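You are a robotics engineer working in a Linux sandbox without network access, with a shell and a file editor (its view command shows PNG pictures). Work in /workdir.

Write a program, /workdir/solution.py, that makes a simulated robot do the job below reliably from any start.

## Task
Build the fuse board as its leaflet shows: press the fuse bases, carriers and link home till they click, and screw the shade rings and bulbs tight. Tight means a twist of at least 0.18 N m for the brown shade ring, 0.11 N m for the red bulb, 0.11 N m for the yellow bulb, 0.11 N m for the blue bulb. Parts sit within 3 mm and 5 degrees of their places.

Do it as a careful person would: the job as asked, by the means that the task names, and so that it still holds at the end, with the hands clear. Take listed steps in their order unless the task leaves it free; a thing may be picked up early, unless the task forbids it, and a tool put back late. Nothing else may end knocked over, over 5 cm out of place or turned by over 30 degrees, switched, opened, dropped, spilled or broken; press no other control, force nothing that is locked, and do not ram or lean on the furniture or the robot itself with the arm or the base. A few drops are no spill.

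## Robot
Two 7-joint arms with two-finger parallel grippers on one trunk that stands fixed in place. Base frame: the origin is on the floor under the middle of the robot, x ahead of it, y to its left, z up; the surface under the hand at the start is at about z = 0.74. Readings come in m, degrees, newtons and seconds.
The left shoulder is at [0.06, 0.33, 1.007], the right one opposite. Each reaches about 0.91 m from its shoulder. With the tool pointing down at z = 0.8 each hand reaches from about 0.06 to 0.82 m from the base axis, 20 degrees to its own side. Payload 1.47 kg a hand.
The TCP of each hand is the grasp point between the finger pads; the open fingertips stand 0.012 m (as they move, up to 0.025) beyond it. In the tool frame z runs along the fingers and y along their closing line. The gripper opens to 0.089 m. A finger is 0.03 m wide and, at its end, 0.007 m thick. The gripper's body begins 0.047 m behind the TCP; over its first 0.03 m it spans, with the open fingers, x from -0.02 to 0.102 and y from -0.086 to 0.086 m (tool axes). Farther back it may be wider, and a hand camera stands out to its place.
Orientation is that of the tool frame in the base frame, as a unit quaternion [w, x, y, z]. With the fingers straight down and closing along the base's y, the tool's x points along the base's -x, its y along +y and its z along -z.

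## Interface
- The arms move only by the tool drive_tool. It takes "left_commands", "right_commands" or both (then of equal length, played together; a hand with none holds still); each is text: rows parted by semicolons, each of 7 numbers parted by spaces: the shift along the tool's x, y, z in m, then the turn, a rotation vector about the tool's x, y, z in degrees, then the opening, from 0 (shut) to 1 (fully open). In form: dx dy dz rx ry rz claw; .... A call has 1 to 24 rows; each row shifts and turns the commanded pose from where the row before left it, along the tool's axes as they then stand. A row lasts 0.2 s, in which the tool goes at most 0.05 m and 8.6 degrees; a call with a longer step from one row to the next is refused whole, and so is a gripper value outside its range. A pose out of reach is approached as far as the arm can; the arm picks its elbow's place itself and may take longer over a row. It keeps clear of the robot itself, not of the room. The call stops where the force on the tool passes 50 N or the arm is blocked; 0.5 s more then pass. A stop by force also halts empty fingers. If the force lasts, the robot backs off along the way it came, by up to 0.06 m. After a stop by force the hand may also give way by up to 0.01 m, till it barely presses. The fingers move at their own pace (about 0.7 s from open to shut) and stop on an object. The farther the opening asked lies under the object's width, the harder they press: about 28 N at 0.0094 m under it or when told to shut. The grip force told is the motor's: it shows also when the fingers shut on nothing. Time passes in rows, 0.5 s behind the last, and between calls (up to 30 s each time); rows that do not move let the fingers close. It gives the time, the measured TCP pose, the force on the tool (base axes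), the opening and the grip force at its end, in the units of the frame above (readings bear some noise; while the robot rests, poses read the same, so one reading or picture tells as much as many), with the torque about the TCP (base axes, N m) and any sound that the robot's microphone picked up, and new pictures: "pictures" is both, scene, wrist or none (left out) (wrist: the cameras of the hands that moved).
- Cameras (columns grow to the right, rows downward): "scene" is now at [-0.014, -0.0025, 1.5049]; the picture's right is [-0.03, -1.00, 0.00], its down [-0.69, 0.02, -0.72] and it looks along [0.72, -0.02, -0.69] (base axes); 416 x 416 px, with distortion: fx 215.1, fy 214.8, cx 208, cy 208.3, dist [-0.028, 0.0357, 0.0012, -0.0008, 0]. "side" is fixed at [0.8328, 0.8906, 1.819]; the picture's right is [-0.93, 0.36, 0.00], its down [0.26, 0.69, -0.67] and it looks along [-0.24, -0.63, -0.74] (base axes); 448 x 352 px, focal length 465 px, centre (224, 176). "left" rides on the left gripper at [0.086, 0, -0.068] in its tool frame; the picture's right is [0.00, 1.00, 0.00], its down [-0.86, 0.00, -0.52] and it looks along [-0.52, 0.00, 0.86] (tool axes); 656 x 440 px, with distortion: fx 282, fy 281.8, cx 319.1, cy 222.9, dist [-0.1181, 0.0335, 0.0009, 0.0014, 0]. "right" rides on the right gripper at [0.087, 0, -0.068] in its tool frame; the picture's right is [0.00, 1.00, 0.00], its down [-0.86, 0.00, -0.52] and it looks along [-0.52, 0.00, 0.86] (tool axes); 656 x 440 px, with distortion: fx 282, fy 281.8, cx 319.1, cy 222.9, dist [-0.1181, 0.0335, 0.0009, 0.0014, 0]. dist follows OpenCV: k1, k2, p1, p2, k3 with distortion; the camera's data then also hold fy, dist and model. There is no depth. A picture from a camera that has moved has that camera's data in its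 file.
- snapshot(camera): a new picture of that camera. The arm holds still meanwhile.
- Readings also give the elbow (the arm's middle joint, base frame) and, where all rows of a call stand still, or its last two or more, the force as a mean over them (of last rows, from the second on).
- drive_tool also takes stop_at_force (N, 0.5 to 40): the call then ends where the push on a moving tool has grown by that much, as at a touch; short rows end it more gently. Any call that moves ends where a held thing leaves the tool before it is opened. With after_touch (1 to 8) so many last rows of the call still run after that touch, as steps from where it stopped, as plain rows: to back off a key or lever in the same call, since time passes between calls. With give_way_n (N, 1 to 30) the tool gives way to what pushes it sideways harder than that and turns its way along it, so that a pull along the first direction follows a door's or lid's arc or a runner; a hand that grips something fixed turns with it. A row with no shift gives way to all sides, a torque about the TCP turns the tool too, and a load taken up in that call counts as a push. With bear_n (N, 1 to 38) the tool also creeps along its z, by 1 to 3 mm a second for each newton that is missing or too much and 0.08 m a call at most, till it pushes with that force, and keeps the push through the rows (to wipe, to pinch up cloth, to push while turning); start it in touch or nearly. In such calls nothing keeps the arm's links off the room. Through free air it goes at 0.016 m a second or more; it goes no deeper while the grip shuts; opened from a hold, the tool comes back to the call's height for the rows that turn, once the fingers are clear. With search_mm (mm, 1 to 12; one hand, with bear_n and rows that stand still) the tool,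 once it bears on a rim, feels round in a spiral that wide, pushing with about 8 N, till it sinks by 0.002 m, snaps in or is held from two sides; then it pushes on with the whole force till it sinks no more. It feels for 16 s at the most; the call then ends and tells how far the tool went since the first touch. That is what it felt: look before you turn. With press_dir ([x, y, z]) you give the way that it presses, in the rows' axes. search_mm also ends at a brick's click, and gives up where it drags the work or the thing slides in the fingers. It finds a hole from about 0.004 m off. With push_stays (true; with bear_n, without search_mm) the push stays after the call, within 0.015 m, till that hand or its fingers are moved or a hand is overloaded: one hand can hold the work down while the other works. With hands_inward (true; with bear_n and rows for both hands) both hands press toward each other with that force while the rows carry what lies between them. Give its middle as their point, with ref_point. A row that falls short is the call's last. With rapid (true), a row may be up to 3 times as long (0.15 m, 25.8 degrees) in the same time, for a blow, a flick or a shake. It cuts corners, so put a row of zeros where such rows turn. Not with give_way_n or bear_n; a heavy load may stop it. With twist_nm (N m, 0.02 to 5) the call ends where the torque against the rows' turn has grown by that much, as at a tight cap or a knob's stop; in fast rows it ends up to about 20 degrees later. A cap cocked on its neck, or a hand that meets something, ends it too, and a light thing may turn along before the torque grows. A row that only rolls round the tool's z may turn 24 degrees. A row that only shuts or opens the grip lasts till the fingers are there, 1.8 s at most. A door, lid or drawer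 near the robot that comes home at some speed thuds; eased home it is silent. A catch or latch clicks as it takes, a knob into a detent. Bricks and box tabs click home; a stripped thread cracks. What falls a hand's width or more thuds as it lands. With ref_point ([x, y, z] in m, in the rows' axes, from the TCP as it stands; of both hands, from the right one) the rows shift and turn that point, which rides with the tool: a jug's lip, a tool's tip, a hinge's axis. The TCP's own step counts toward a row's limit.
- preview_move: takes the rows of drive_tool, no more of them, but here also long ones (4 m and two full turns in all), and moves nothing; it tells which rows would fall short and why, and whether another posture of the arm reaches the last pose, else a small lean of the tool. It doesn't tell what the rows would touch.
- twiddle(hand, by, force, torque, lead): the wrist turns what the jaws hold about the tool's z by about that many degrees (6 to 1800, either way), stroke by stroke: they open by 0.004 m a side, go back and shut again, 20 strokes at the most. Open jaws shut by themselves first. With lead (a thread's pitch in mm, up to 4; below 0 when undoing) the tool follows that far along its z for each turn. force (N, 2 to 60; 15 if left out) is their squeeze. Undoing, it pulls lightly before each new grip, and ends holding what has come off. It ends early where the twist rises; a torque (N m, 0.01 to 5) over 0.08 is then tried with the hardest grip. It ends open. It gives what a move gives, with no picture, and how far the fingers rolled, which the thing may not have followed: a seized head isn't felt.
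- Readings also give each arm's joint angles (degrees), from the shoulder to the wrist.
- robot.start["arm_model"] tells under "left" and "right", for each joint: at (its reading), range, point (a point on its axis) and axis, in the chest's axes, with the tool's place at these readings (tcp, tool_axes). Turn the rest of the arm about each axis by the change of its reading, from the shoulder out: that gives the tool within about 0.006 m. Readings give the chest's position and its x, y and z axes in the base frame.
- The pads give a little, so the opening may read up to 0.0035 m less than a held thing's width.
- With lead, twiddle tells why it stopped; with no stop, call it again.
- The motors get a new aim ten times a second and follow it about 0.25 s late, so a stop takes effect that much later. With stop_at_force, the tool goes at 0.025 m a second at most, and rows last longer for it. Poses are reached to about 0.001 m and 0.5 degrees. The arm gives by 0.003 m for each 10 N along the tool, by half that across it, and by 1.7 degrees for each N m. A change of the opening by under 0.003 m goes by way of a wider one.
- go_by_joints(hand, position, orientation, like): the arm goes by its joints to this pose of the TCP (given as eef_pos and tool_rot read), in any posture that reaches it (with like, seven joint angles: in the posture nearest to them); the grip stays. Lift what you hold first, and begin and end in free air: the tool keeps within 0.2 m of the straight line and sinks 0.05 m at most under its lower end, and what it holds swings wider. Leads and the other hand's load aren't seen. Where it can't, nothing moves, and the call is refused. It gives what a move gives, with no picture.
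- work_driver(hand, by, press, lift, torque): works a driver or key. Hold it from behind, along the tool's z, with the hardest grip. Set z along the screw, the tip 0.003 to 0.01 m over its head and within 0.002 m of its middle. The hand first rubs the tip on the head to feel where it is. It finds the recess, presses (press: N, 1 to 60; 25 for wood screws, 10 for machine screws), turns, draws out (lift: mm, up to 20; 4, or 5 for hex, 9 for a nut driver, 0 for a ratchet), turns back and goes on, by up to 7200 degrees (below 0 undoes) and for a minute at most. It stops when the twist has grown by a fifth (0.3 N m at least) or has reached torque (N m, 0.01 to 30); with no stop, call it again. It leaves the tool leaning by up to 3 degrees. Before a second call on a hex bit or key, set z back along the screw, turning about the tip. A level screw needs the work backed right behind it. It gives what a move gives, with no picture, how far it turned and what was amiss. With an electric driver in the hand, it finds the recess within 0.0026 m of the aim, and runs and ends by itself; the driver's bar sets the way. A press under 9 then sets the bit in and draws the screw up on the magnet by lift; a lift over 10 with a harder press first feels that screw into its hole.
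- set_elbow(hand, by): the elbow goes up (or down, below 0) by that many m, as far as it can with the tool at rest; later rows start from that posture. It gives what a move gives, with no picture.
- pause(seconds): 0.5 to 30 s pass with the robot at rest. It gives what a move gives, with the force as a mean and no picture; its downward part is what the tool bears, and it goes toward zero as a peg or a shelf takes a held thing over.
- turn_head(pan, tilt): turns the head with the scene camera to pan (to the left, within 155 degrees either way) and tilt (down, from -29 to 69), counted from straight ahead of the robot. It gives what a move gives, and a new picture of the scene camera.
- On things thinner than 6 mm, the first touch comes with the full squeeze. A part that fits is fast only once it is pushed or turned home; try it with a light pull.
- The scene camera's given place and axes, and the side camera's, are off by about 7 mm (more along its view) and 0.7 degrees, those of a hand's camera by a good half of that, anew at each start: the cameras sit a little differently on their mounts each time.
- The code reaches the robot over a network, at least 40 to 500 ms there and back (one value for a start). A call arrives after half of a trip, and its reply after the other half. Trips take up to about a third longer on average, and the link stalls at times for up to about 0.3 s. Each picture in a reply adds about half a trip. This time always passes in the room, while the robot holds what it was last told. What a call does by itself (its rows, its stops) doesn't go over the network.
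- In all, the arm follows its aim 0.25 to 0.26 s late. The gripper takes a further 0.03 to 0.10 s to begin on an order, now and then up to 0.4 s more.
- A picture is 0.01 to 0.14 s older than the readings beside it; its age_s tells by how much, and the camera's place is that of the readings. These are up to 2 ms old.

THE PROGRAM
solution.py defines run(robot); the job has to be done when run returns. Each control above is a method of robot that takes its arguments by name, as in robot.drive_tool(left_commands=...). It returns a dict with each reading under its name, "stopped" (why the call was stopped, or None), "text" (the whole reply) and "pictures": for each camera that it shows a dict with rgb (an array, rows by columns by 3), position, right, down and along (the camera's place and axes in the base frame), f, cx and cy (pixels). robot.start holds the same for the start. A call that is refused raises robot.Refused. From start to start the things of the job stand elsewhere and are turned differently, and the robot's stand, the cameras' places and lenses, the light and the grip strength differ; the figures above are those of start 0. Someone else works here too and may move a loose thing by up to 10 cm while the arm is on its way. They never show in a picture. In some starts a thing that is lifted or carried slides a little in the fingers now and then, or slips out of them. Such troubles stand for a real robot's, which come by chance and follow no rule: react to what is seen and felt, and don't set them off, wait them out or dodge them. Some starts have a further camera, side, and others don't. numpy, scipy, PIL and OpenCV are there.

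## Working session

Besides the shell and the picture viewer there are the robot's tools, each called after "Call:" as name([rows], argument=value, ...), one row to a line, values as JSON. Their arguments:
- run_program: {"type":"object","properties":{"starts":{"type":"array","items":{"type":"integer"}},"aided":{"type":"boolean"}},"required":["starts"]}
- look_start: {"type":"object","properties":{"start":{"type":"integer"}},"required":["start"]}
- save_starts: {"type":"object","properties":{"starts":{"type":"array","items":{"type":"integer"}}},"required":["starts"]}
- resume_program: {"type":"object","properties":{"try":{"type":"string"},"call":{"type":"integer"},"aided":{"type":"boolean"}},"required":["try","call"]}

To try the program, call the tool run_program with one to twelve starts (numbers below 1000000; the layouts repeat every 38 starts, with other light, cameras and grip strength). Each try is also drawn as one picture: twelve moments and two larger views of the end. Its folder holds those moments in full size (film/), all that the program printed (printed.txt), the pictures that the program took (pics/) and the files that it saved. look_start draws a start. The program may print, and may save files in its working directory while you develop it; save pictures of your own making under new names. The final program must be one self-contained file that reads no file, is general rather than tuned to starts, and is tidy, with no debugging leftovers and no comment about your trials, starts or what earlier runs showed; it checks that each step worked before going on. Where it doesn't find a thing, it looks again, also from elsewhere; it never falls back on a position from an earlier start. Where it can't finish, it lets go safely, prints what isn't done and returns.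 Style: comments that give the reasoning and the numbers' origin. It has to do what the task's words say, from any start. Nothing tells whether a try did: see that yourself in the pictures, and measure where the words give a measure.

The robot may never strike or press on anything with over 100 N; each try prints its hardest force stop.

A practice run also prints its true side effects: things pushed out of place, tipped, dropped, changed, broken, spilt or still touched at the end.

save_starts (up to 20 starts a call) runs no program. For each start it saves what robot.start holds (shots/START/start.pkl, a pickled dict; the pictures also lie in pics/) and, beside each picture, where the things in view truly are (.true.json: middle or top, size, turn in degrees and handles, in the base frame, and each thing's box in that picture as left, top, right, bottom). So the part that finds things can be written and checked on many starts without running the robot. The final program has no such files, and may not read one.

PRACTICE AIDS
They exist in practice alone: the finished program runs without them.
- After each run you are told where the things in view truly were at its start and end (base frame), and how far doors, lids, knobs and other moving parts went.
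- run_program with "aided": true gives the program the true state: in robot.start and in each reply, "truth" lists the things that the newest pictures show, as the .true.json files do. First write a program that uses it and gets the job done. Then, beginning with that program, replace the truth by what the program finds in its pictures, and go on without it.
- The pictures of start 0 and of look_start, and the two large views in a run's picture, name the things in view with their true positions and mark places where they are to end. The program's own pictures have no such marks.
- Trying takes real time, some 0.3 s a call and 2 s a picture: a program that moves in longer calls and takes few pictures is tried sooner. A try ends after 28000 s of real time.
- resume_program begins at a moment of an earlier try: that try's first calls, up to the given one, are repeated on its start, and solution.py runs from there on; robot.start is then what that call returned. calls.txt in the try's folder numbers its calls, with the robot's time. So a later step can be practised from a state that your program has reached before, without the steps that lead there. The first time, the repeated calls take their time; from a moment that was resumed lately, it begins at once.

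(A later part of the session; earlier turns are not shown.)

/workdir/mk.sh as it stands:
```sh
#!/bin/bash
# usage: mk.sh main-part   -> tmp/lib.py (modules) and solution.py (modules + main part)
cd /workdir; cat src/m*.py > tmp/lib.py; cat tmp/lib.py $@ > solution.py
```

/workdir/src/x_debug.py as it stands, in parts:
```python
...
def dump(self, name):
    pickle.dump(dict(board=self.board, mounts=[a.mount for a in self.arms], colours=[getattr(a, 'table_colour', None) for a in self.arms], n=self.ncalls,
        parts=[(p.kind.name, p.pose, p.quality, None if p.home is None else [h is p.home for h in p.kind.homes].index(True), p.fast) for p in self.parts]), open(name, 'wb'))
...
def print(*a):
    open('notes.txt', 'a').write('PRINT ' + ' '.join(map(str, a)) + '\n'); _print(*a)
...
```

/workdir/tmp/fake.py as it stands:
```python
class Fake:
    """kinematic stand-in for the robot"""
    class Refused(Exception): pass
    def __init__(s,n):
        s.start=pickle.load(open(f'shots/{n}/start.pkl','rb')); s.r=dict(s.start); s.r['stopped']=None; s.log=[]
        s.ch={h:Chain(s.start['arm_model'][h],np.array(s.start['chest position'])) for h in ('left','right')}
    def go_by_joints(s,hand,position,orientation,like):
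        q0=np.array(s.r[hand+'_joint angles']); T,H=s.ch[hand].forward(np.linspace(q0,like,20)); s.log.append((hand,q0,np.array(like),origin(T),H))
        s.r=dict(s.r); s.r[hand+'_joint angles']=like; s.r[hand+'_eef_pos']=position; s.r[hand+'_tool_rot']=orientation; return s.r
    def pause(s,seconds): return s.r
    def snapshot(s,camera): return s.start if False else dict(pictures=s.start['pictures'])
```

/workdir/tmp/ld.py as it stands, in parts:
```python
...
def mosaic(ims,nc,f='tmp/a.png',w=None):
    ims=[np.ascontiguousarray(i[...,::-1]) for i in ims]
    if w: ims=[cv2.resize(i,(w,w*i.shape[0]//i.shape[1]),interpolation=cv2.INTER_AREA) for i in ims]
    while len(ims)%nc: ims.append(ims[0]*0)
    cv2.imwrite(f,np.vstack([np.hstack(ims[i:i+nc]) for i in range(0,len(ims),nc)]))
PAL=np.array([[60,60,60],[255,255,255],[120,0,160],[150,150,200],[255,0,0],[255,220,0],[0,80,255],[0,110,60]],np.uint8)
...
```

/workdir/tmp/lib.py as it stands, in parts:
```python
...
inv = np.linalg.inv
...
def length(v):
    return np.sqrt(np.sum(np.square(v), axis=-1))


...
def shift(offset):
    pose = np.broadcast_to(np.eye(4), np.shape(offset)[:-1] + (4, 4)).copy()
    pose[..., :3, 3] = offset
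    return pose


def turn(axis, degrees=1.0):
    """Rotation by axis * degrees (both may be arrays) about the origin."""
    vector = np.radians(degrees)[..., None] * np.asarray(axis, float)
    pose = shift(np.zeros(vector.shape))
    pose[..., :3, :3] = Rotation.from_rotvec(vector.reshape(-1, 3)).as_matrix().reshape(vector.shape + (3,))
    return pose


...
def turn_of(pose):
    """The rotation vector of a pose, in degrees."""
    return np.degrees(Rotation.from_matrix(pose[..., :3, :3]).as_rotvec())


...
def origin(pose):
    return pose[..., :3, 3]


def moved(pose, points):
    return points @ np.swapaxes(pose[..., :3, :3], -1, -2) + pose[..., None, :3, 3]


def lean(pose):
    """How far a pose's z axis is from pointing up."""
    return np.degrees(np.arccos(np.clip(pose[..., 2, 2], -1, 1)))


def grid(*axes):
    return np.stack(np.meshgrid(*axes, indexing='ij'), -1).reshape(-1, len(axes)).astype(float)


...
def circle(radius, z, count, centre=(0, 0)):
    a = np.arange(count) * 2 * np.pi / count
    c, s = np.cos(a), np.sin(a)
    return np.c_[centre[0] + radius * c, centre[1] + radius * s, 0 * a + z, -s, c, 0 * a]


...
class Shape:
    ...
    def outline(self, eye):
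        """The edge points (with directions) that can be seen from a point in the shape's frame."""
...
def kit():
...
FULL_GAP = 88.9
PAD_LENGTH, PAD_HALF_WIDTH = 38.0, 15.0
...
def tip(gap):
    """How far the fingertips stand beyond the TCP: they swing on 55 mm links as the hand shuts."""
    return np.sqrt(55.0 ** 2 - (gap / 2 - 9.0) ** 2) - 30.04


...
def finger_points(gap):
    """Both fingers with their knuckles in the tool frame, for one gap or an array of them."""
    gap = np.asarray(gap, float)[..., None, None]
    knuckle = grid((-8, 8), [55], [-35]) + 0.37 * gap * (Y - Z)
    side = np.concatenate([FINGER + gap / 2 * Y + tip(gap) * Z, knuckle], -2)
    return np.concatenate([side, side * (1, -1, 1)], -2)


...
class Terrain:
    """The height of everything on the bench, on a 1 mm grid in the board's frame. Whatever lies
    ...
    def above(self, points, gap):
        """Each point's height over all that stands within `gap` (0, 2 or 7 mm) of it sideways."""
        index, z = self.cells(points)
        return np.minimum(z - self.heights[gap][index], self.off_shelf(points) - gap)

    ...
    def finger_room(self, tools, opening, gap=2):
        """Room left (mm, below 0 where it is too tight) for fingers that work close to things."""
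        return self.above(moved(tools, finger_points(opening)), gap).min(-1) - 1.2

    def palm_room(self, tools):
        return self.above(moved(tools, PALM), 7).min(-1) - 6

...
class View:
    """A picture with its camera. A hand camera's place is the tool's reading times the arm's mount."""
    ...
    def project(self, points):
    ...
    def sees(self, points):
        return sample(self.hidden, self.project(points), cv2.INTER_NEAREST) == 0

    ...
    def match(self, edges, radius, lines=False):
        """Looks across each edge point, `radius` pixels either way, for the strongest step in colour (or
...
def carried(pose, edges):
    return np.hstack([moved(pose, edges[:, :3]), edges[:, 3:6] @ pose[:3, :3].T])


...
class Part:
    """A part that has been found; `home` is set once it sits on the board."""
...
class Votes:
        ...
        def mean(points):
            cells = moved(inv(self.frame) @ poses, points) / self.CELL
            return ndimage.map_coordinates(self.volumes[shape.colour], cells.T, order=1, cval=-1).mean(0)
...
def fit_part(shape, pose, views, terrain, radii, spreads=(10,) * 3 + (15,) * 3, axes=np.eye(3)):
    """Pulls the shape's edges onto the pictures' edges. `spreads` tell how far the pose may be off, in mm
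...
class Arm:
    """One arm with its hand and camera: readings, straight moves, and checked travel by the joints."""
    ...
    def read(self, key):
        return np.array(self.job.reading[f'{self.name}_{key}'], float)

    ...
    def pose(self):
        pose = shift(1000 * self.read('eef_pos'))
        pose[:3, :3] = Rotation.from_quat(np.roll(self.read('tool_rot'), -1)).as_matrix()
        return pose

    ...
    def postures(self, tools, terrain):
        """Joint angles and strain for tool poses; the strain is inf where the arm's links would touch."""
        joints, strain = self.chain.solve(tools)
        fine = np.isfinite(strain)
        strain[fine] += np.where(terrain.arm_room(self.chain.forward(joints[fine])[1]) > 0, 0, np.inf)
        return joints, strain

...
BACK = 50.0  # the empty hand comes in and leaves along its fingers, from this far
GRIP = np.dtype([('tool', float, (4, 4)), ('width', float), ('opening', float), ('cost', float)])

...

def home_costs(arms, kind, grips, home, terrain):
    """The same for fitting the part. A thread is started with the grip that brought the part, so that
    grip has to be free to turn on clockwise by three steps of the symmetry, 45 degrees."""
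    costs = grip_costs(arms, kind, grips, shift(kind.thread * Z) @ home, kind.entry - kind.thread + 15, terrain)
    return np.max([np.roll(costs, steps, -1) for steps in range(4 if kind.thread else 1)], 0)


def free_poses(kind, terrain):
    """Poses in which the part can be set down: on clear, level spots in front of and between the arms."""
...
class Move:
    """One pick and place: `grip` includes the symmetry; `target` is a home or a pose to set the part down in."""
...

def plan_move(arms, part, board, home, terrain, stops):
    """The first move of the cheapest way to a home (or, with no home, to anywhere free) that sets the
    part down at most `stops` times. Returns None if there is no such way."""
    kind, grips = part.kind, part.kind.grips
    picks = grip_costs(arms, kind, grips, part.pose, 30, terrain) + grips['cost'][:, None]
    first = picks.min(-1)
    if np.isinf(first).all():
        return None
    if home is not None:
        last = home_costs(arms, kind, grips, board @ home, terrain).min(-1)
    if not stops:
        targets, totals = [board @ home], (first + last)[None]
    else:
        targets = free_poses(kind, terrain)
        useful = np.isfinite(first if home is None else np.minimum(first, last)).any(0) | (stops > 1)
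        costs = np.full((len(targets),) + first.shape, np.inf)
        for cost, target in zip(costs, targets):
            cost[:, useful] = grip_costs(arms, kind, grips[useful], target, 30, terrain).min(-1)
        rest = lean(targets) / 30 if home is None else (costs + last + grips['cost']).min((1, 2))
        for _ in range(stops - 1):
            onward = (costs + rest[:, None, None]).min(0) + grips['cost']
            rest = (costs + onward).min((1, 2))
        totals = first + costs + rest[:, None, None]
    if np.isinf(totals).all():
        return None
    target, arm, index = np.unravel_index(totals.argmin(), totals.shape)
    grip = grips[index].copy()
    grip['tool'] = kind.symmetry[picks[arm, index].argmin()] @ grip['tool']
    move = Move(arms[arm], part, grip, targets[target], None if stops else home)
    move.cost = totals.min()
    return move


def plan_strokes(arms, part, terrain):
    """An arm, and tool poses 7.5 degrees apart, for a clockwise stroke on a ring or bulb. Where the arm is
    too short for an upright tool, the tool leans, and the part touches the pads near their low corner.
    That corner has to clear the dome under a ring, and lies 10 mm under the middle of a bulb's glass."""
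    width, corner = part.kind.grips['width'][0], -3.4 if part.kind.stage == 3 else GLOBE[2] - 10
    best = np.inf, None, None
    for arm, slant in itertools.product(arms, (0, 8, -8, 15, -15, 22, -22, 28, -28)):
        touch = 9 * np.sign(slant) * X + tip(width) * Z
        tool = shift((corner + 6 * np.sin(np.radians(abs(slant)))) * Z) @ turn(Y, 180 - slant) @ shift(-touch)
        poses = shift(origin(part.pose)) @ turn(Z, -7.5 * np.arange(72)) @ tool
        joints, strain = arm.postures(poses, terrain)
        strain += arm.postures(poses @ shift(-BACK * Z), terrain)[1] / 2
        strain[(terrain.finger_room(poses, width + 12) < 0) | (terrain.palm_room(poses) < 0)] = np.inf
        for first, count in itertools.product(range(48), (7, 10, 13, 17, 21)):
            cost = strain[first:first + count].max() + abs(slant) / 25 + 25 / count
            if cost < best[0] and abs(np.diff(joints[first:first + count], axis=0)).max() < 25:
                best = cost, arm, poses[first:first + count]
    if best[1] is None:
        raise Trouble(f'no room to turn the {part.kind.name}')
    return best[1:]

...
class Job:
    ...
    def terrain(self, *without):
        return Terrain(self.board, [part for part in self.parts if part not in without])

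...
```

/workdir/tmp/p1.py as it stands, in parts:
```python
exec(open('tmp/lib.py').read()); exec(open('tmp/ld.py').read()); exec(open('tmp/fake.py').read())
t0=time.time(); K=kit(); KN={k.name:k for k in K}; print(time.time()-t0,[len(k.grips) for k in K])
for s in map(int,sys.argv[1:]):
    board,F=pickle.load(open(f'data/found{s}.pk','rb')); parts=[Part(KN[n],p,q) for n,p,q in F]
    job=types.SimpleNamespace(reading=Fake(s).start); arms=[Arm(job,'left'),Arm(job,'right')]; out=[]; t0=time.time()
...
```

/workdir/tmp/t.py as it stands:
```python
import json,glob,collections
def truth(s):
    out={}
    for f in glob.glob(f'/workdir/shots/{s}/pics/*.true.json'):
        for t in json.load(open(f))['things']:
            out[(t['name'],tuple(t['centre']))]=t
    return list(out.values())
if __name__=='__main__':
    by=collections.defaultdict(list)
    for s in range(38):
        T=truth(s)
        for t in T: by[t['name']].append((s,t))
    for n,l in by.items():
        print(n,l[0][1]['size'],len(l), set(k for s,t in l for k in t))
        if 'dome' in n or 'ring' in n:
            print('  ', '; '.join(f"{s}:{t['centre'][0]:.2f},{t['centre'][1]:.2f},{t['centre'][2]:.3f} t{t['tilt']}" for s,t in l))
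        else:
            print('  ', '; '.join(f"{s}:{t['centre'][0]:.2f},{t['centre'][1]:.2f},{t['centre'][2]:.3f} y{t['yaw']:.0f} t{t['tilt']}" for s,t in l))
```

Call:
run_program(starts=[0], aided=true)

```text
start 0: the program ran to its end; ended at 339 s after 212 calls; force stops 0; side effects: neutral link is still touched; picture: runs/016_start0/film.png
truly, at the start (base frame, m): cream lamp dome middle [0.548, -0.21, 0.764], turned 90.0 degrees; cream lamp dome middle [0.62, -0.446, 0.752], turned 136.0 degrees; cream lamp dome middle [0.466, -0.328, 0.758], turned -65.0 degrees; large fuse base middle [0.542, 0.322, 0.767], turned -87.0 degrees; large fuse carrier middle [0.657, 0.268, 0.768], turned 157.0 degrees; brown shade ring middle [0.407, -0.103, 0.746], turned -6.0 degrees; red bulb middle [0.792, -0.141, 0.789], turned 171.0 degrees; medium fuse base middle [0.464, 0.079, 0.76], turned -111.0 degrees; medium fuse carrier middle [0.681, 0.39, 0.766], turned 91.0 degrees; brown shade ring middle [0.719, -0.447, 0.746], turned -38.0 degrees; yellow bulb middle [0.573, -0.295, 0.789], turned 54.0 degrees; small fuse base middle [0.546, 0.38, 0.763], turned 87.0 degrees; small fuse carrier middle [0.777, 0.377, 0.764], turned -100.0 degrees; brown shade ring middle [0.617, -0.226, 0.758], turned -89.0 degrees; blue bulb middle [0.798, -0.241, 0.789], turned 164.0 degrees; black neutral link middle [0.593, 0.261, 0.763], turned 65.0 degrees
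truly, at the end (base frame, m): cream lamp dome middle [0.548, -0.21, 0.764], turned 90.0 degrees; cream lamp dome middle [0.62, -0.446, 0.752], turned 136.0 degrees; cream lamp dome middle [0.466, -0.328, 0.758], turned -65.0 degrees; large fuse base middle [0.588, 0.11, 0.797], turned -90.0 degrees; large fuse carrier middle [0.656, 0.268, 0.768], turned 157.0 degrees; brown shade ring middle [0.407, -0.103, 0.746], turned -6.0 degrees; red bulb middle [0.792, -0.141, 0.789], turned 171.0 degrees; medium fuse base middle [0.588, 0.023, 0.795], turned -90.0 degrees; medium fuse carrier middle [0.681, 0.39, 0.766], turned 91.0 degrees; brown shade ring middle [0.719, -0.447, 0.746], turned -38.0 degrees; yellow bulb middle [0.573, -0.295, 0.789], turned 54.0 degrees; small fuse base middle [0.588, -0.064, 0.793], turned 90.0 degrees; small fuse carrier middle [0.777, 0.377, 0.764], turned -100.0 degrees; brown shade ring middle [0.617, -0.226, 0.758], turned -89.0 degrees; blue bulb middle [0.798, -0.241, 0.789], turned 164.0 degrees; black neutral link middle [0.412, -0.215, 0.78], turned -151.0 degrees
TROUBLE the medium fuse base is not where it was
TROUBLE the medium fuse base is not where it was
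TROUBLE the neutral link has slid too far in the fingers
fast 3 calls 212 cpu 34 sim 338.1
```

```bash
cd /workdir; cat runs/016_start0/notes.txt | cut -c1-260 | head -150
```

```text
80 move large fuse base left 40.00 0.00 False 0.04
84 confirm 0.82 0.92 0.00 (0.04 0.09)
90 gap 0.10
94 grip 0.63 [-0.63 -0.08  0.42] [-0.    0.15 -0.04]
99 lowered [-0.04 -0.07 -0.05] [ 1.2 -0.2 -3.2]
100 pressed [ 0.06 -0.17 -0.05] [-7.1  1.9 13.6] 1
107 board 0.94 [ 0.12 -0.37  0.  ] -0.04
107 seat 0.79 [-0.02 -0.01  0.09] 0.44
107 move medium fuse base left 70.00 37.36 True 8.18
113 confirm 0.86 -0.66 0.00 (0.19 0.42)
PRINT TROUBLE the medium fuse base is not where it was
125 move medium fuse base left 70.00 36.89 True 8.16
129 confirm 0.95 -0.67 0.00 (0.28 0.62)
PRINT TROUBLE the medium fuse base is not where it was
141 move medium fuse base right 70.00 10.21 False 0.10
146 confirm 0.74 0.35 0.02 (0.49 0.13)
152 gap 0.20
157 grip 0.72 [-0.52  0.01  0.19] [ 0.   -0.28  0.  ]
162 lowered [ 0.08  1.02 -0.1 ] [ 2.1  3.5 -1.9]
163 pressed [ 0.08  0.92 -0.2 ] [-7.  -0.2 13.5] 1
168 board 0.84 [-0.26  0.18  0.  ] 0.17
168 seat 0.82 [-0.01  0.02  0.67] 0.37
168 move small fuse base left 56.00 0.00 False 0.01
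174 confirm 0.81 0.82 0.00 (0.12 0.21)
180 gap 0.00
185 grip 0.65 [-1.01 -0.01  1.57] [-0.01 -0.05  0.01]
189 lowered [ 0.18 -0.98  8.17] [ 0.4 -0.7  0. ]
190 STOP drive_tool stopped in row 2 (left hand): it sank and bears again, or is held from two sides; the commanded pose is now the measured one
190 searched [ 0.48  1.42 -0.83] time_s: 301.0
left_eef_pos: [0.5883, -0.0637, 0.8093]
left_tool_rot: [0.001, 0.708, -0.706, 0.001]
left_wrist_force: [0.3, 0.2, 1.2]
left_mean force: [-1.24, 0.19, 6.87]
left_torque: [0.0, -0.03, -0.05]
left_finger_gap: 0.056
left_finger_force: 25.3
left_joint angles: [56.9, 51.3, -31.0, 73.7, 27.3,
191 pressed [ 0.48  1.42 -0.83] [-7.4  4.1 14.6] 1
196 board 0.83 [0.17 0.13 0.  ] -0.04
196 seat 0.90 [-0.    0.03  0.25] 0.37
196 move neutral link left 52.00 3.82 True 10.29
200 confirm 0.64 0.40 0.01 (0.20 0.11)
206 gap 0.20
212 grip 0.57 [ 0.14 -0.01 -1.54] [ 0.   14.13 -0.01]
PRINT TROUBLE the neutral link has slid too far in the fingers
PRINT fast 3 calls 212 cpu 34 sim 338.1
```

```bash
cd /workdir; ls runs/016_start0/pics | tail -32 | tr '\n' ' '; python3 - <<'E'
import cv2,glob,numpy as np
f=sorted(glob.glob('/workdir/runs/016_start0/pics/*.png'))
print(len(f))
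E
sed -n '186,192p' runs/016_start0/replies.txt | cut -c1-420
```

```text
144_left.json 144_left.png 147_left.json 147_left.png 150_left.json 150_left.png 155_left.json 155_left.png 158_left.json 158_left.png 162_left.json 162_left.png 165_left.json 165_left.png 168_left.json 168_left.png 174_right.json 174_right.png 186_right.json 186_right.png 198_right.json 198_right.png 205_left.json 205_left.png 217_left.json 217_left.png 230_left.json 230_left.png 234_left.json 234_left.png 247_left.json 247_left.png 49
186 drive_tool {} time_s: 290.4 | left joints allow a turn about the tool's z of: [120.0, -250.0]
187 drive_tool {} time_s: 292.0 | left joints allow a turn about the tool's z of: [120.0, -250.0]
188 drive_tool {} time_s: 293.0 | left joints allow a turn about the tool's z of: [120.0, -250.0]
189 drive_tool {'stop_at_force': 5} time_s: 295.3 | left joints allow a turn about the tool's z of: [130.0, -250.0] | stopped in row 8 (left hand): the force on the tool changed by as much as was asked; the commanded pose now lies on the row's line, as far along as the tool got
190 drive_tool {'bear_n': 14, 'search_mm': 3, 'press_dir': [-0.002828826017197022, -8.00233668231138e-06, 0.9999959988316591]} time_s: 301.0 | left joints allow a turn about the tool's z of: [130.0, -250.0] | the left tool went since the first touch: [0.0, 0.002, -0.0089] | heard: snap | stopped in row 2 (left hand): it sank and bears again, or is held from two sides; the commanded pose is now the measured one
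191 drive_tool {'stop_at_force': 20} time_s: 303.7 | left joints allow a turn about the tool's z of: [140.0, -250.0]
192 drive_tool {} time_s: 305.7 | left joints allow a turn about the tool's z of: [130.0, -250.0]
```

```bash
cd /workdir; ls runs/016_start0/pics/*.png | tail -14 | xargs -n1 basename | tr '\n' ' '; grep -n snapshot runs/016_start0/calls.txt | tail -12 | cut -c1-80; python3 - <<'E'
import cv2,glob,numpy as np
f=sorted(glob.glob('/workdir/runs/016_start0/pics/*.png'))
ims=[cv2.imread(f[i]) for i in (-13,-5,-4,-2,-1,-7)]
cv2.imwrite('/workdir/tmp/a.png',np.vstack([np.hstack(ims[:2]),np.hstack(ims[2:4]),np.hstack(ims[4:6])]))
E
```

```text
150_left.png 155_left.png 158_left.png 162_left.png 165_left.png 168_left.png 174_right.png 186_right.png 198_right.png 205_left.png 217_left.png 230_left.png 234_left.png 247_left.png 132:132 209.8 s snapshot
135:135 212.9 s snapshot
138:138 216.2 s snapshot
141:141 219.8 s snapshot
146:146 230.9 s snapshot
157:157 243.8 s snapshot
168:168 261.3 s snapshot
174:174 273.2 s snapshot
185:185 289.1 s snapshot
196:196 311.3 s snapshot
200:200 321.9 s snapshot
212:212 338.4 s snapshot
```

View /workdir/tmp/a.png

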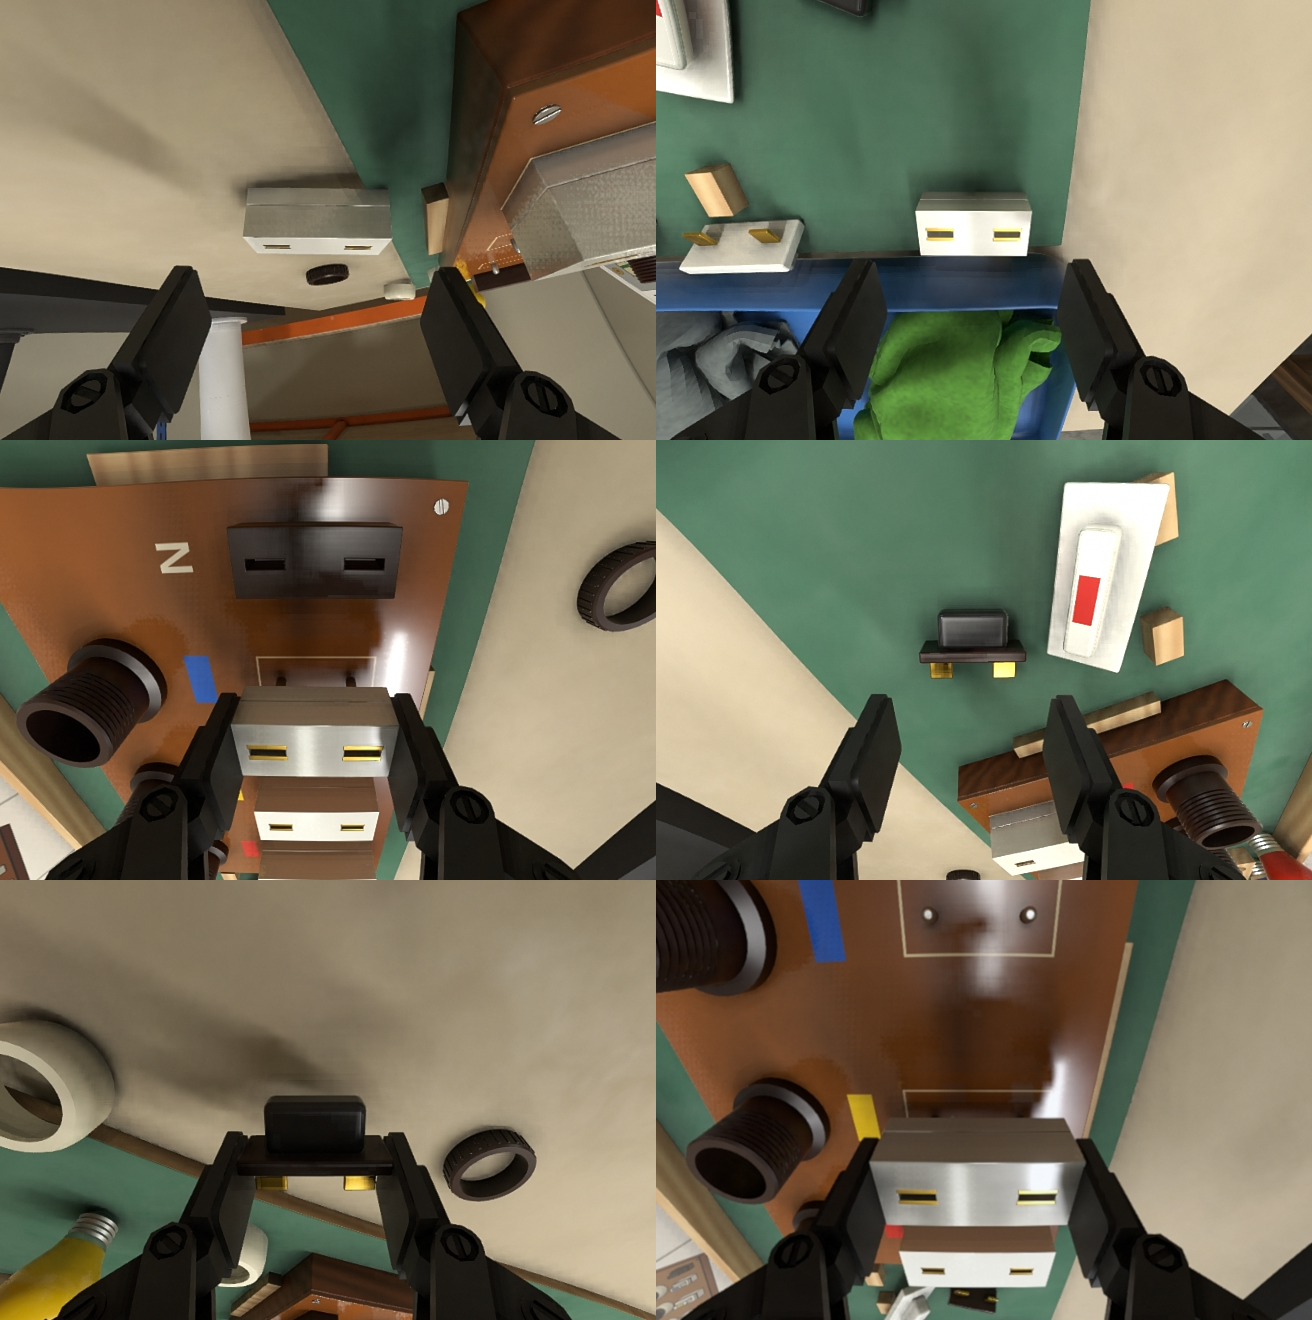

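```bash
cd /workdir; cat >> src/x_debug.py <<'E'
_picture = Arm.picture
def picture(self):
    v = _picture(self); self.job.last_view = v
    v.n = self.job.ncalls; v.truth = self.job.truth
    pickle.dump(dict(hand=self.name, tool=v.tool, gap=v.gap, mount=self.mount, truth=self.job.truth, board=self.job.board,
        held=self.part and (self.part.kind.name, self.grip), parts=[(p.kind.name, p.pose, p.home is not None) for p in self.job.parts], colour=getattr(self, 'table_colour', None),
        pic=dict(png=cv2.imencode('.png', v.rgb)[1], f=v.focal[0], fy=v.focal[1], cx=v.centre[0], cy=v.centre[1], dist=v.distortion)), open(f'v{v.n}.pk', 'wb'))
    return v
Arm.picture = picture
_call2 = Job.call
def call2(self, name, **kw):
    reply = _call2(self, name, **kw); self.truth = reply.get('truth'); return reply
Job.call = call2
E
cat >> tmp/ld.py <<'E'
def load_v(run,n):
    import glob
    d=pickle.load(open(glob.glob(f'/workdir/runs/{run}*/v{n}.pk')[0],'rb'))
    a=types.SimpleNamespace(name=d['hand'],mount=d['mount'],pose=d['tool'],gap=d['gap'],table_colour=d['colour']); p=dict(d['pic']); p['rgb']=cv2.imdecode(p['png'],1)
    v=View(p,a); v.d=d; return v
def zoom(v,shape,pose,half=110,z=2,radius=2,labels=False):
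    c=np.round(v.project(origin(pose))).astype(int); src=PAL[v.labels] if labels else v.rgb
    M=np.float32([[z,0,z*(half-c[0])+(z-1)/2],[0,z,z*(half*.7-c[1])+(z-1)/2]]); im=cv2.warpAffine(src,M,(int(2*half*z),int(1.4*half*z)),flags=cv2.INTER_NEAREST if labels else cv2.INTER_CUBIC)
    e=carried(pose,shape.outline(moved(inv(pose),origin(v.camera)[None])[0])); e=e[v.sees(e[:,:3])]
    if len(e):
        sl,off,st=v.match(e,radius)
        for p,o,k in zip(v.project(e[:,:3]),off,st):
            q=M@np.r_[p,1]; cv2.circle(im,(int(round(q[0])),int(round(q[1]))),1,(0,255,0) if abs(o)<0.8 and k>4 else (255,0,255),-1)
    return im
E
cat > tmp/q1.py <<'E'
exec(open('tmp/lib.py').read()); exec(open('tmp/ld.py').read())
import json
K={k.name:k for k in kit()}; S=pickle.load(open('shots/0/start.pkl','rb')); D=pickle.load(open('runs/016_start0/state196.pk','rb'))
def cam(p):
    c=shift(1000*np.array(p['position'])); c[:3,:3]=np.column_stack([p['right'],p['down'],p['along']]); return c
def load(name,gap):
    h=name.split('_')[1]; t=shift(1000*np.array(S[h+'_eef_pos'])); t[:3,:3]=Rotation.from_quat(np.roll(S[h+'_tool_rot'],-1)).as_matrix()
    m=inv(t)@cam(S['pictures'][h]); p=json.load(open(f'runs/016_start0/pics/{name}.json')); p['rgb']=cv2.imread(f'runs/016_start0/pics/{name}.png')[...,::-1].copy()
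    return View(p,types.SimpleNamespace(name=h,mount=D['mounts'][h=='right'],pose=cam(p)@inv(m),gap=gap))
b=Terrain(D['board']); ims=[]
for name,gap,kn,up in (('217_left',56,'small fuse base',23.5),('186_right',70,'medium fuse base',23.5)):
    v=load(name,gap); k=K[kn]; pose=shift(up*Z)@D['board']@k.homes[0]; ax=v.tool[:3,:3]
    p,sh=fit_part(k.shape,pose,[v],b,(10,7,5,3,2,2),(5,.1,5,.1,10,.1),ax); print(sh,origin(p-pose))
    ims+=[zoom(v,k.shape,p,110,3)]
v=load('234_left',66); k=K['neutral link']; pose=[p for n,p,*_ in D['parts'] if n==k.name][0]; ims+=[zoom(v,k.shape,pose,82.5,4)]; print(lean(pose))
v=load('247_left',52); 
best=max((fit_part(k.shape,v.tool@shift((x,0,z))@turn(Y,a)@turn(Z,0),[v],b,(10,7,5,3,2,2),(5,.1,5,.1,10,.1),v.tool[:3,:3]) for x in (-4,4) for z in (10,16) for a in (50,70,90)),key=lambda r:r[1]); print(best[1],lean(best[0]),turn_of(inv(v.tool)@best[0]))
ims+=[zoom(v,k.shape,best[0],110,3)]
mosaic([i[:460,:660] for i in ims],2)
E
python3 tmp/q1.py
```

```text
0.5576923076923077 [ 0.02  0.78 -0.79]
0.6349206349206349 [ 0.01  1.68 -0.66]
103.55307933037345
0.4791666666666667 115.44067033716001 [ 0.   69.39 -0.  ]
```

View /workdir/tmp/a.png

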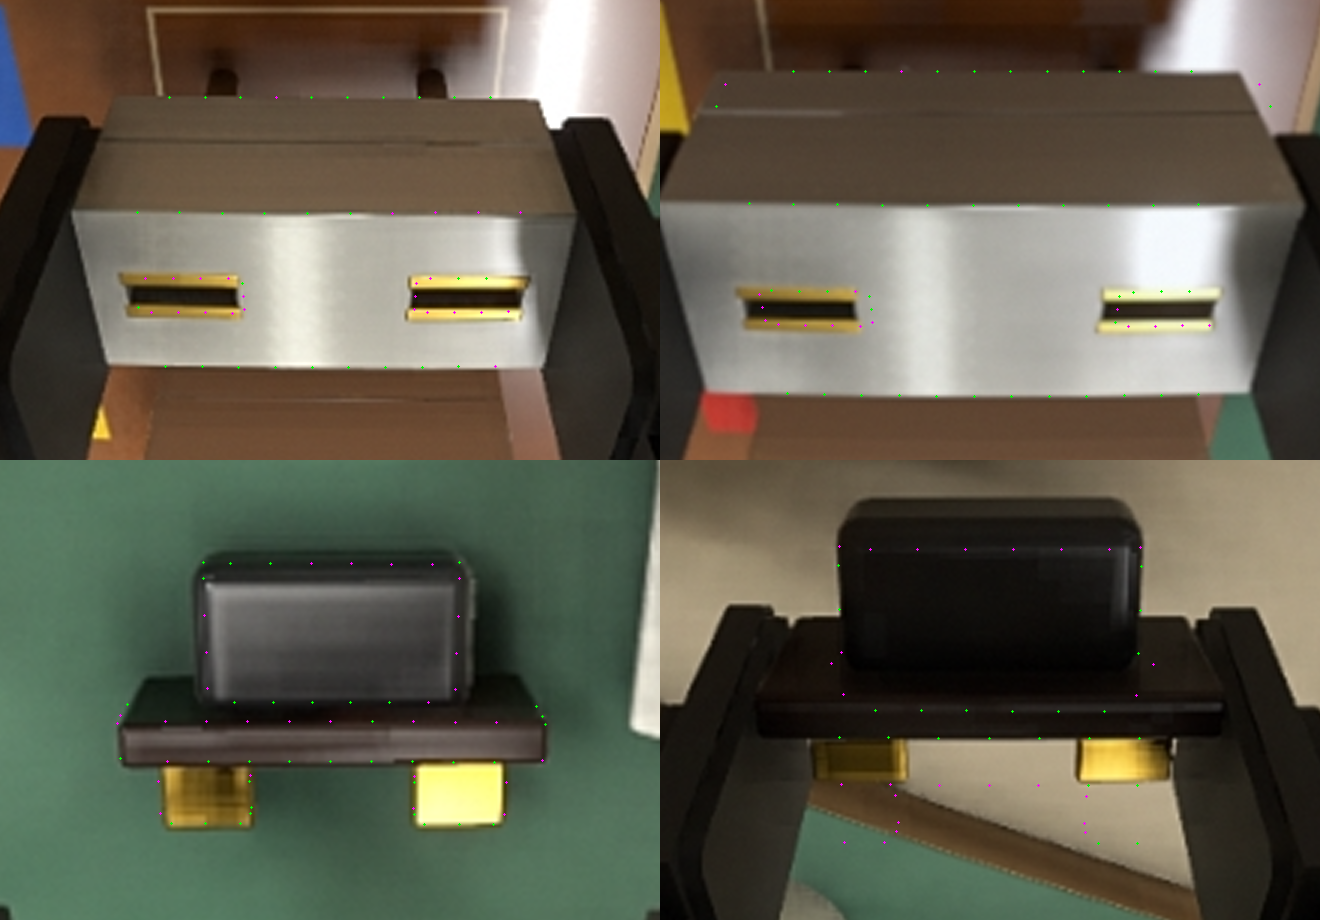

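```bash
cd /workdir; cat > tmp/p2.py <<'E'
exec(open('tmp/lib.py').read()); exec(open('tmp/ld.py').read()); exec(open('tmp/fake.py').read())
K=kit(); KN={k.name:k for k in K}
for s,name in ((0,'small fuse carrier'),(1,'small fuse carrier'),(0,'neutral link')):
    board,F=pickle.load(open(f'data/found{s}.pk','rb')); parts=[Part(KN[n],p,q) for n,p,q in F]
    job=types.SimpleNamespace(reading=Fake(s).start); arms=[Arm(job,'left'),Arm(job,'right')]
    p=[q for q in parts if q.kind.name==name][0]; ter=Terrain(board,[q for q in parts if q.kind.stage>1]); k=p.kind; g=k.grips
    tools=(p.pose@k.symmetry@g['tool'][:,None]).reshape(-1,4,4); slant=180-lean(tools); w,o=(np.repeat(g[x],2) for x in('width','opening'))
    a=slant<62; b=a&(ter.finger_room(tools,w)>0)&(ter.finger_room(tools,o)>0); c=b&(ter.palm_room(tools)>0); d=c&np.isfinite(arms[0].postures(tools,ter)[1])
    rel=np.repeat(180-lean(g['tool']),2).round()
    print(s,name,(inv(board)@p.pose)[:3].round(2).tolist())
    for m in (a,b,c,d): print(m.sum(),{float(x):np.unique(rel[m&(w==x)]).astype(int).tolist() for x in np.unique(w[m])})
E
python3 tmp/p2.py
```

```text
0 small fuse carrier [[0.04, 0.99, 0.16, 143.16], [0.27, -0.17, 0.95, 371.22], [0.96, 0.01, -0.28, -16.18]]
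464 {33.3: [50, 70, 80, 90], 52.0: [50, 60, 70, 80, 90, 100, 110, 120, 130, 140, 150, 160]}
0 {}
0 {}
0 {}
1 small fuse carrier [[-0.17, 0.82, -0.55, 134.89], [0.22, 0.57, 0.79, 77.88], [0.96, 0.02, -0.27, -17.6]]
464 {33.3: [50, 70, 80, 90], 52.0: [50, 60, 70, 80, 90, 100, 110, 120, 130, 140, 150, 160]}
0 {}
0 {}
0 {}
0 neutral link [[0.1, 0.91, 0.41, -40.17], [0.24, -0.42, 0.88, 256.11], [0.97, 0.01, -0.25, -19.26]]
468 {31.2: [50, 60, 70, 80, 90], 52.0: [50, 60, 70, 80, 90, 100, 110, 120, 130, 140, 150, 160]}
148 {52.0: [50, 60, 70, 80, 90, 100, 110, 120, 130, 140, 150, 160]}
122 {52.0: [50, 60, 70, 80, 90, 100, 110, 120, 130, 140, 150]}
118 {52.0: [60, 70, 80, 90, 100, 110, 120, 130, 140, 150]}
```

```bash
cd /workdir; cat > tmp/ed.py <<'E'
def sub(f,a,b):
    f='/workdir/src/'+[g for g in __import__('os').listdir('/workdir/src') if g.startswith(f)][0]
    s=open(f).read(); assert s.count(a)==1,(f,a[:60],s.count(a)); open(f,'w').write(s.replace(a,b))
def cut(f,a,b,new):
    """replace from a up to (not including) b"""
    f='/workdir/src/'+[g for g in __import__('os').listdir('/workdir/src') if g.startswith(f)][0]
    s=open(f).read(); assert s.count(a)==1,(f,a[:60],s.count(a)); i=s.index(a); j=len(s) if b is None else s.index(b,i+1); open(f,'w').write(s[:i]+new+s[j:])
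E
python3 - <<'E'
exec(open('/workdir/tmp/ed.py').read())
cut('m7','GRIP = np.dtype','def home_costs','''SPARE = 7.0  # the least that the hand opens beyond a part's width
GRIP = np.dtype([('tool', float, (4, 4)), ('width', float), ('cost', float)])


def grips_on(shape, axis, box):
    """The ways to close the pads on two opposite faces of a box, as the tool's pose in the part's frame."""
    low, high = box[0::2], box[1::2]
    width, frame = abs(axis) @ (high - low), shift((low + high) / 2)
    ahead = X if axis[2] else -Z
    frame[:3, :3] = np.column_stack([np.cross(axis, ahead), axis, ahead])
    face = low + (high - low) * grid(*[[0.5] if along else np.arange(0.04, 1, 0.083) for along in axis])
    area, end = np.prod(high - low) / width, tip(width)
    proud = shape.skin[abs(shape.skin @ axis) > width / 2 + 0.8][::5]
    found = []
    for angle, side in grid(np.arange(-180, 180, 10), (-9, 0, 9) if shape.round else np.arange(-15, 16, 5)):
        tools = frame @ turn(Y, angle) @ shift(side * X + np.outer(np.arange(-6, 14, 1.0) - end, Z))
        x, _, z = np.moveaxis(moved(inv(tools), face), -1, 0)
        on_pad = (abs(x) < PAD_HALF_WIDTH - 1) & (z < end - 1) & (z > end - PAD_LENGTH)
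        cover = np.minimum(on_pad.mean(1) * max(area / 300, 1), 1)  # 300 mm2 hold as well as the whole pad
        lever = length((on_pad @ face / np.maximum(on_pad.sum(1), 1)[:, None])[:, :2])
        x, _, z = np.moveaxis(moved(inv(tools), proud), -1, 0)
        in_the_way = ((abs(x) < PAD_HALF_WIDTH + 2) & (z < end + 2)).any(1) | (moved(inv(tools), shape.hull)[..., 2] < -40).any(1)
        usable = np.flatnonzero((cover > (0.55 if shape.round else 0.35)) & ~in_the_way & (lever < 14))
        if len(usable):  # from the shallowest grip that holds to the shallowest that covers most
            for i in np.unique(np.linspace(usable[0], usable[np.argmax(cover[usable])], 3).round().astype(int)):
                found.append((tools[i], width, 4 * (1 - cover[i]) + lever[i] / 8 + abs(side) / 45 + (width > 80)))
    return np.array(found, GRIP)


def grip_costs(arms, kind, grips, pose, rise, terrain):
    """The cost of each grip on a part at `pose`, by arm, grip and symmetry; inf where the hand cannot get
    there, come in along its fingers, and raise the part by `rise`."""
    tools = (pose @ kind.symmetry @ grips['tool'][:, None]).reshape(-1, 4, 4)
    slant, width = 180 - lean(tools), np.repeat(grips['width'], len(kind.symmetry))
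    opening, back = np.minimum(width + SPARE, FULL_GAP), shift(-BACK * Z)
    at = np.flatnonzero(slant < 62)
    for room in (lambda: terrain.finger_room(tools[at], width[at]), lambda: terrain.finger_room(tools[at], opening[at]),
                 lambda: terrain.palm_room(tools[at]), lambda: terrain.palm_room(tools[at] @ back),
                 lambda: terrain.finger_room(tools[at] @ back, opening[at])):
        at = at[room() > 0]
    costs = np.full((len(arms), len(tools)), np.inf)
    if len(at):
        cramped = np.clip(1 - terrain.finger_room(tools[at], opening[at], 7) / 2, 0, 1.5)
        ends = np.concatenate([tools[at], tools[at] @ back, shift(rise * Z) @ tools[at]])
        for arm, cost in zip(arms, costs):
            joints, strain = (np.array(np.split(values, 3)) for values in arm.postures(ends, terrain))
            smooth = np.ptp(joints, axis=0).max(1) < 45
            cost[at] = np.where(smooth, (slant[at] / 35) ** 2 + cramped + 1.5 * strain.max(0), np.inf)
    return costs.reshape(len(arms), len(grips), -1)


''')
cut('m7','def plan_move','def plan_strokes','''def plan_move(arms, part, board, home, terrain, stops):
    """The first move of the cheapest way to a home (or, with no home, to anywhere free) that sets the
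    part down `stops` times; None if there is no such way. A part in a hand starts with that grip."""
    kind, grips = part.kind, part.kind.grips
    holding = np.array([arm.part is part for arm in arms])
    if holding.any():
        grips = np.r_[arms[holding.argmax()].grip[None], grips]
        picks = np.full((len(arms), len(grips), 1), np.inf)
        picks[holding, 0] = 0
    else:
        picks = grip_costs(arms, kind, grips, part.pose, 30, terrain) + grips['cost'][:, None]
    first = picks.min(-1)
    if np.isinf(first).all():
        return None
    last = first if home is None else home_costs(arms, kind, grips, board @ home, terrain).min(-1)
    if not stops:
        targets, totals = [board @ home], (first + last)[None]
    else:
        targets = free_poses(kind, terrain)
        useful = np.isfinite(np.minimum(first, last)).any(0) | (stops > 1)
        costs = np.full((len(targets),) + first.shape, np.inf)
        for cost, target in zip(costs, targets):
            cost[:, useful] = grip_costs(arms, kind, grips[useful], target, 30, terrain).min(-1)
        rest = lean(targets) / 30 if home is None else (costs + last + grips['cost']).min((1, 2))
        for _ in range(stops - 1):
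            onward = (costs + rest[:, None, None]).min(0) + grips['cost']
            rest = (costs + onward).min((1, 2))
        totals = first + costs + (rest + length(origin(targets) - origin(part.pose)) / 500)[:, None, None]
    if np.isinf(totals).all():
        return None
    target, arm, index = np.unravel_index(totals.argmin(), totals.shape)
    grip = grips[index:index + 1].copy()[0]
    grip['tool'] = kind.symmetry[picks[arm, index].argmin()] @ grip['tool']
    move = Move(arms[arm], part, grip, targets[target], None if stops else home)
    move.cost = totals.min()
    return move


''')
E
./mk.sh src/x_debug.py; (python3 tmp/p1.py 0 1 2 3 4 5 6 7 8 > tmp/o1.txt 2>&1 &  python3 tmp/p1.py 9 10 11 12 16 18 27 33 35 > tmp/o2.txt 2>&1; wait); head -1 tmp/o1.txt; cat tmp/o1.txt tmp/o2.txt | python3 -c "
import sys
for l in sys.stdin:
    if '|' not in l: continue
    p=l.strip().split(' | '); print(p[0][:22],'|'.join(q for q in p if q.count('/')>2 or 'NONE' in q or float(q.split('/')[-1])>3))"
```

```text
2.518392562866211 [1460, 1848, 2093, 1781, 1609, 1641, 1866, 324, 324, 324, 324, 324]
0 15 [633.   5. 782.]  nl l31/5/9.7 l31/30/2.5|mfc l66/6/7.3 l66/26/6.3 l14/40/1.3|sfc NONE(l106 [143. 371. -16.])
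1 5 [583.   5. 782.] m nl l52/13/9.4 l13/50/2.4|sfc NONE(l106 [135.  78. -18.])
2 6 [583.   5. 782.] l nl l52/4/6.6 l13/50/2.4|lfc l52/13/3.3
3 8 [683.   5. 782.] l nl l52/15/7.8 r13/50/2.4|sfc l52/46/6.6 r14/46/1.8|sr r50/30/3.7|bb r44/40/3.5
4 8 [583.   5. 783.] l nl l52/6/9.6 l13/50/2.4|sfc l52/6/6.7 l14/46/1.8
5 6 [633.   5. 782.] l nl NONE(l104 [154. 331. -19.])|sfc r52/47/5.9 l14/46/1.8|sr l50/20/4.6
6 11 [633.  55. 782.]  nl l52/5/10.8 l52/5/6.0 l13/50/2.4|sfc l33/27/3.4
7 6 [583.   5. 782.] l sfc l52/7/8.5 l14/46/1.8
8 6 [583.   5. 782.] l mfc l66/10/6.6 l14/40/1.3
9 19 [583. -45. 783.]  mfb r33/30/7.4 r33/30/4.2|nl l52/6/8.1 l31/30/2.6|mfc l66/6/10.6 l66/26/6.3 l14/40/1.3|sfc r52/14/8.2 r14/46/1.8
10 13 [583.  55. 782.] nl l52/27/13.4 l52/5/6.0 l13/50/2.4|sfc l52/6/6.8 l14/46/1.8
11 8 [583.   5. 782.]  nl l31/4/8.3 l13/50/2.4|sfc l52/13/5.7 l14/46/1.8
12 8 [583.   5. 782.]  nl l52/13/7.1 l13/50/2.4|sfc l33/6/7.4 l14/46/1.8
16 9 [583.   5. 781.]  16 9 [583.   5. 781.] lfb l40/35/7.8 l40/30/4.3|sfc l33/6/7.5 l14/46/1.8|sr r50/20/4.0
18 10 [583.  55. 782.] nl l31/4/8.3 l31/30/2.6|mfc r66/25/8.1 l14/40/1.3|sfc l33/6/8.5 l14/46/1.8
27 6 [633. -45. 782.]  nl l31/30/3.6|sfc l52/27/7.3 r14/46/1.8
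33 4 [633. 105. 782.]  nl NONE(l105 [155. 112. -19.])|sr r50/20/3.3|rb r44/41/3.1|bb r44/50/3.9
35 12 [683. -95. 782.] nl l52/25/9.4 r52/5/6.2 r13/50/2.4|sfc l33/4/5.0
```

```bash
cd /workdir; cat > tmp/p2.py <<'E'
exec(open('tmp/lib.py').read()); exec(open('tmp/ld.py').read()); exec(open('tmp/fake.py').read())
K=kit(); KN={k.name:k for k in K}
for s,name in ((0,'small fuse carrier'),(1,'small fuse carrier'),(5,'neutral link'),(33,'neutral link')):
    board,F=pickle.load(open(f'data/found{s}.pk','rb')); parts=[Part(KN[n],p,q) for n,p,q in F]
    job=types.SimpleNamespace(reading=Fake(s).start); arms=[Arm(job,'left'),Arm(job,'right')]
    p=[q for q in parts if q.kind.name==name][0]; ter=Terrain(board,[q for q in parts if q.kind.stage>1]); k=p.kind; g=k.grips
    tools=(p.pose@k.symmetry@g['tool'][:,None]).reshape(-1,4,4); slant=180-lean(tools); w=np.repeat(g['width'],2); o=w+7
    a=slant<62; b=a&(ter.finger_room(tools,w)>0)&(ter.finger_room(tools,o)>0); c=b&(ter.palm_room(tools)>0); d=c&np.isfinite(arms[0].postures(tools,ter)[1])
    rel=np.repeat(180-lean(g['tool']),2).round()
    print(s,name,(inv(board)@p.pose)[:3].round(2).tolist(),[(q.kind.name,origin(inv(board)@q.pose).round().tolist()) for q in parts if q is not p and length(origin(q.pose-p.pose))<90])
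    for m in (a,b,c,d): print(m.sum(),{float(x):np.unique(rel[m&(w==x)]).astype(int).tolist() for x in np.unique(w[m])})
    i=np.argmax(np.where(a&(w<40),ter.finger_room(tools,o),-99)); P=moved(tools[i],finger_points(o[i])); j=np.argmin(ter.above(P,2)); print('best',rel[i],ter.above(P,2)[j],finger_points(o[i])[j],moved(inv(board),P)[j])
E
python3 tmp/p2.py
```

```text
0 small fuse carrier [[0.04, 0.99, 0.16, 143.16], [0.27, -0.17, 0.95, 371.22], [0.96, 0.01, -0.28, -16.18]] []
570 {33.3: [50, 60, 70, 80, 90, 100, 110, 120], 52.0: [50, 60, 70, 80, 90, 100, 110, 120, 130, 140, 150, 160]}
0 {}
0 {}
0 {}
best 120.0 -33.98466640662866 [-7.5  27.15 23.82] [121.98 408.3  -19.98]
1 small fuse carrier [[-0.17, 0.82, -0.55, 134.89], [0.22, 0.57, 0.79, 77.88], [0.96, 0.02, -0.27, -17.6]] []
570 {33.3: [50, 60, 70, 80, 90, 100, 110, 120], 52.0: [50, 60, 70, 80, 90, 100, 110, 120, 130, 140, 150, 160]}
0 {}
0 {}
0 {}
best 120.0 -23.32502719102706 [ 0.   27.15 23.82] [ 97.98  83.53 -23.33]
5 neutral link [[0.19, -0.63, 0.76, 154.47], [-0.15, -0.78, -0.61, 330.94], [0.97, -0.0, -0.24, -19.35]] []
542 {31.2: [50, 60, 70, 80, 90, 100, 110, 120], 52.0: [50, 60, 70, 80, 90, 100, 110, 120, 130, 140, 150, 160]}
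0 {}
0 {}
0 {}
best 100.0 -18.119216375622273 [-7.5  19.1  24.02] [186.83 329.47 -23.12]
33 neutral link [[0.15, 0.82, 0.55, 154.72], [0.22, -0.57, 0.8, 111.68], [0.96, 0.0, -0.26, -19.45]] []
542 {31.2: [50, 60, 70, 80, 90, 100, 110, 120], 52.0: [50, 60, 70, 80, 90, 100, 110, 120, 130, 140, 150, 160]}
0 {}
0 {}
0 {}
best 100.0 -19.57682895125447 [-15.   -19.1   24.02] [189.44 128.54 -24.58]
```

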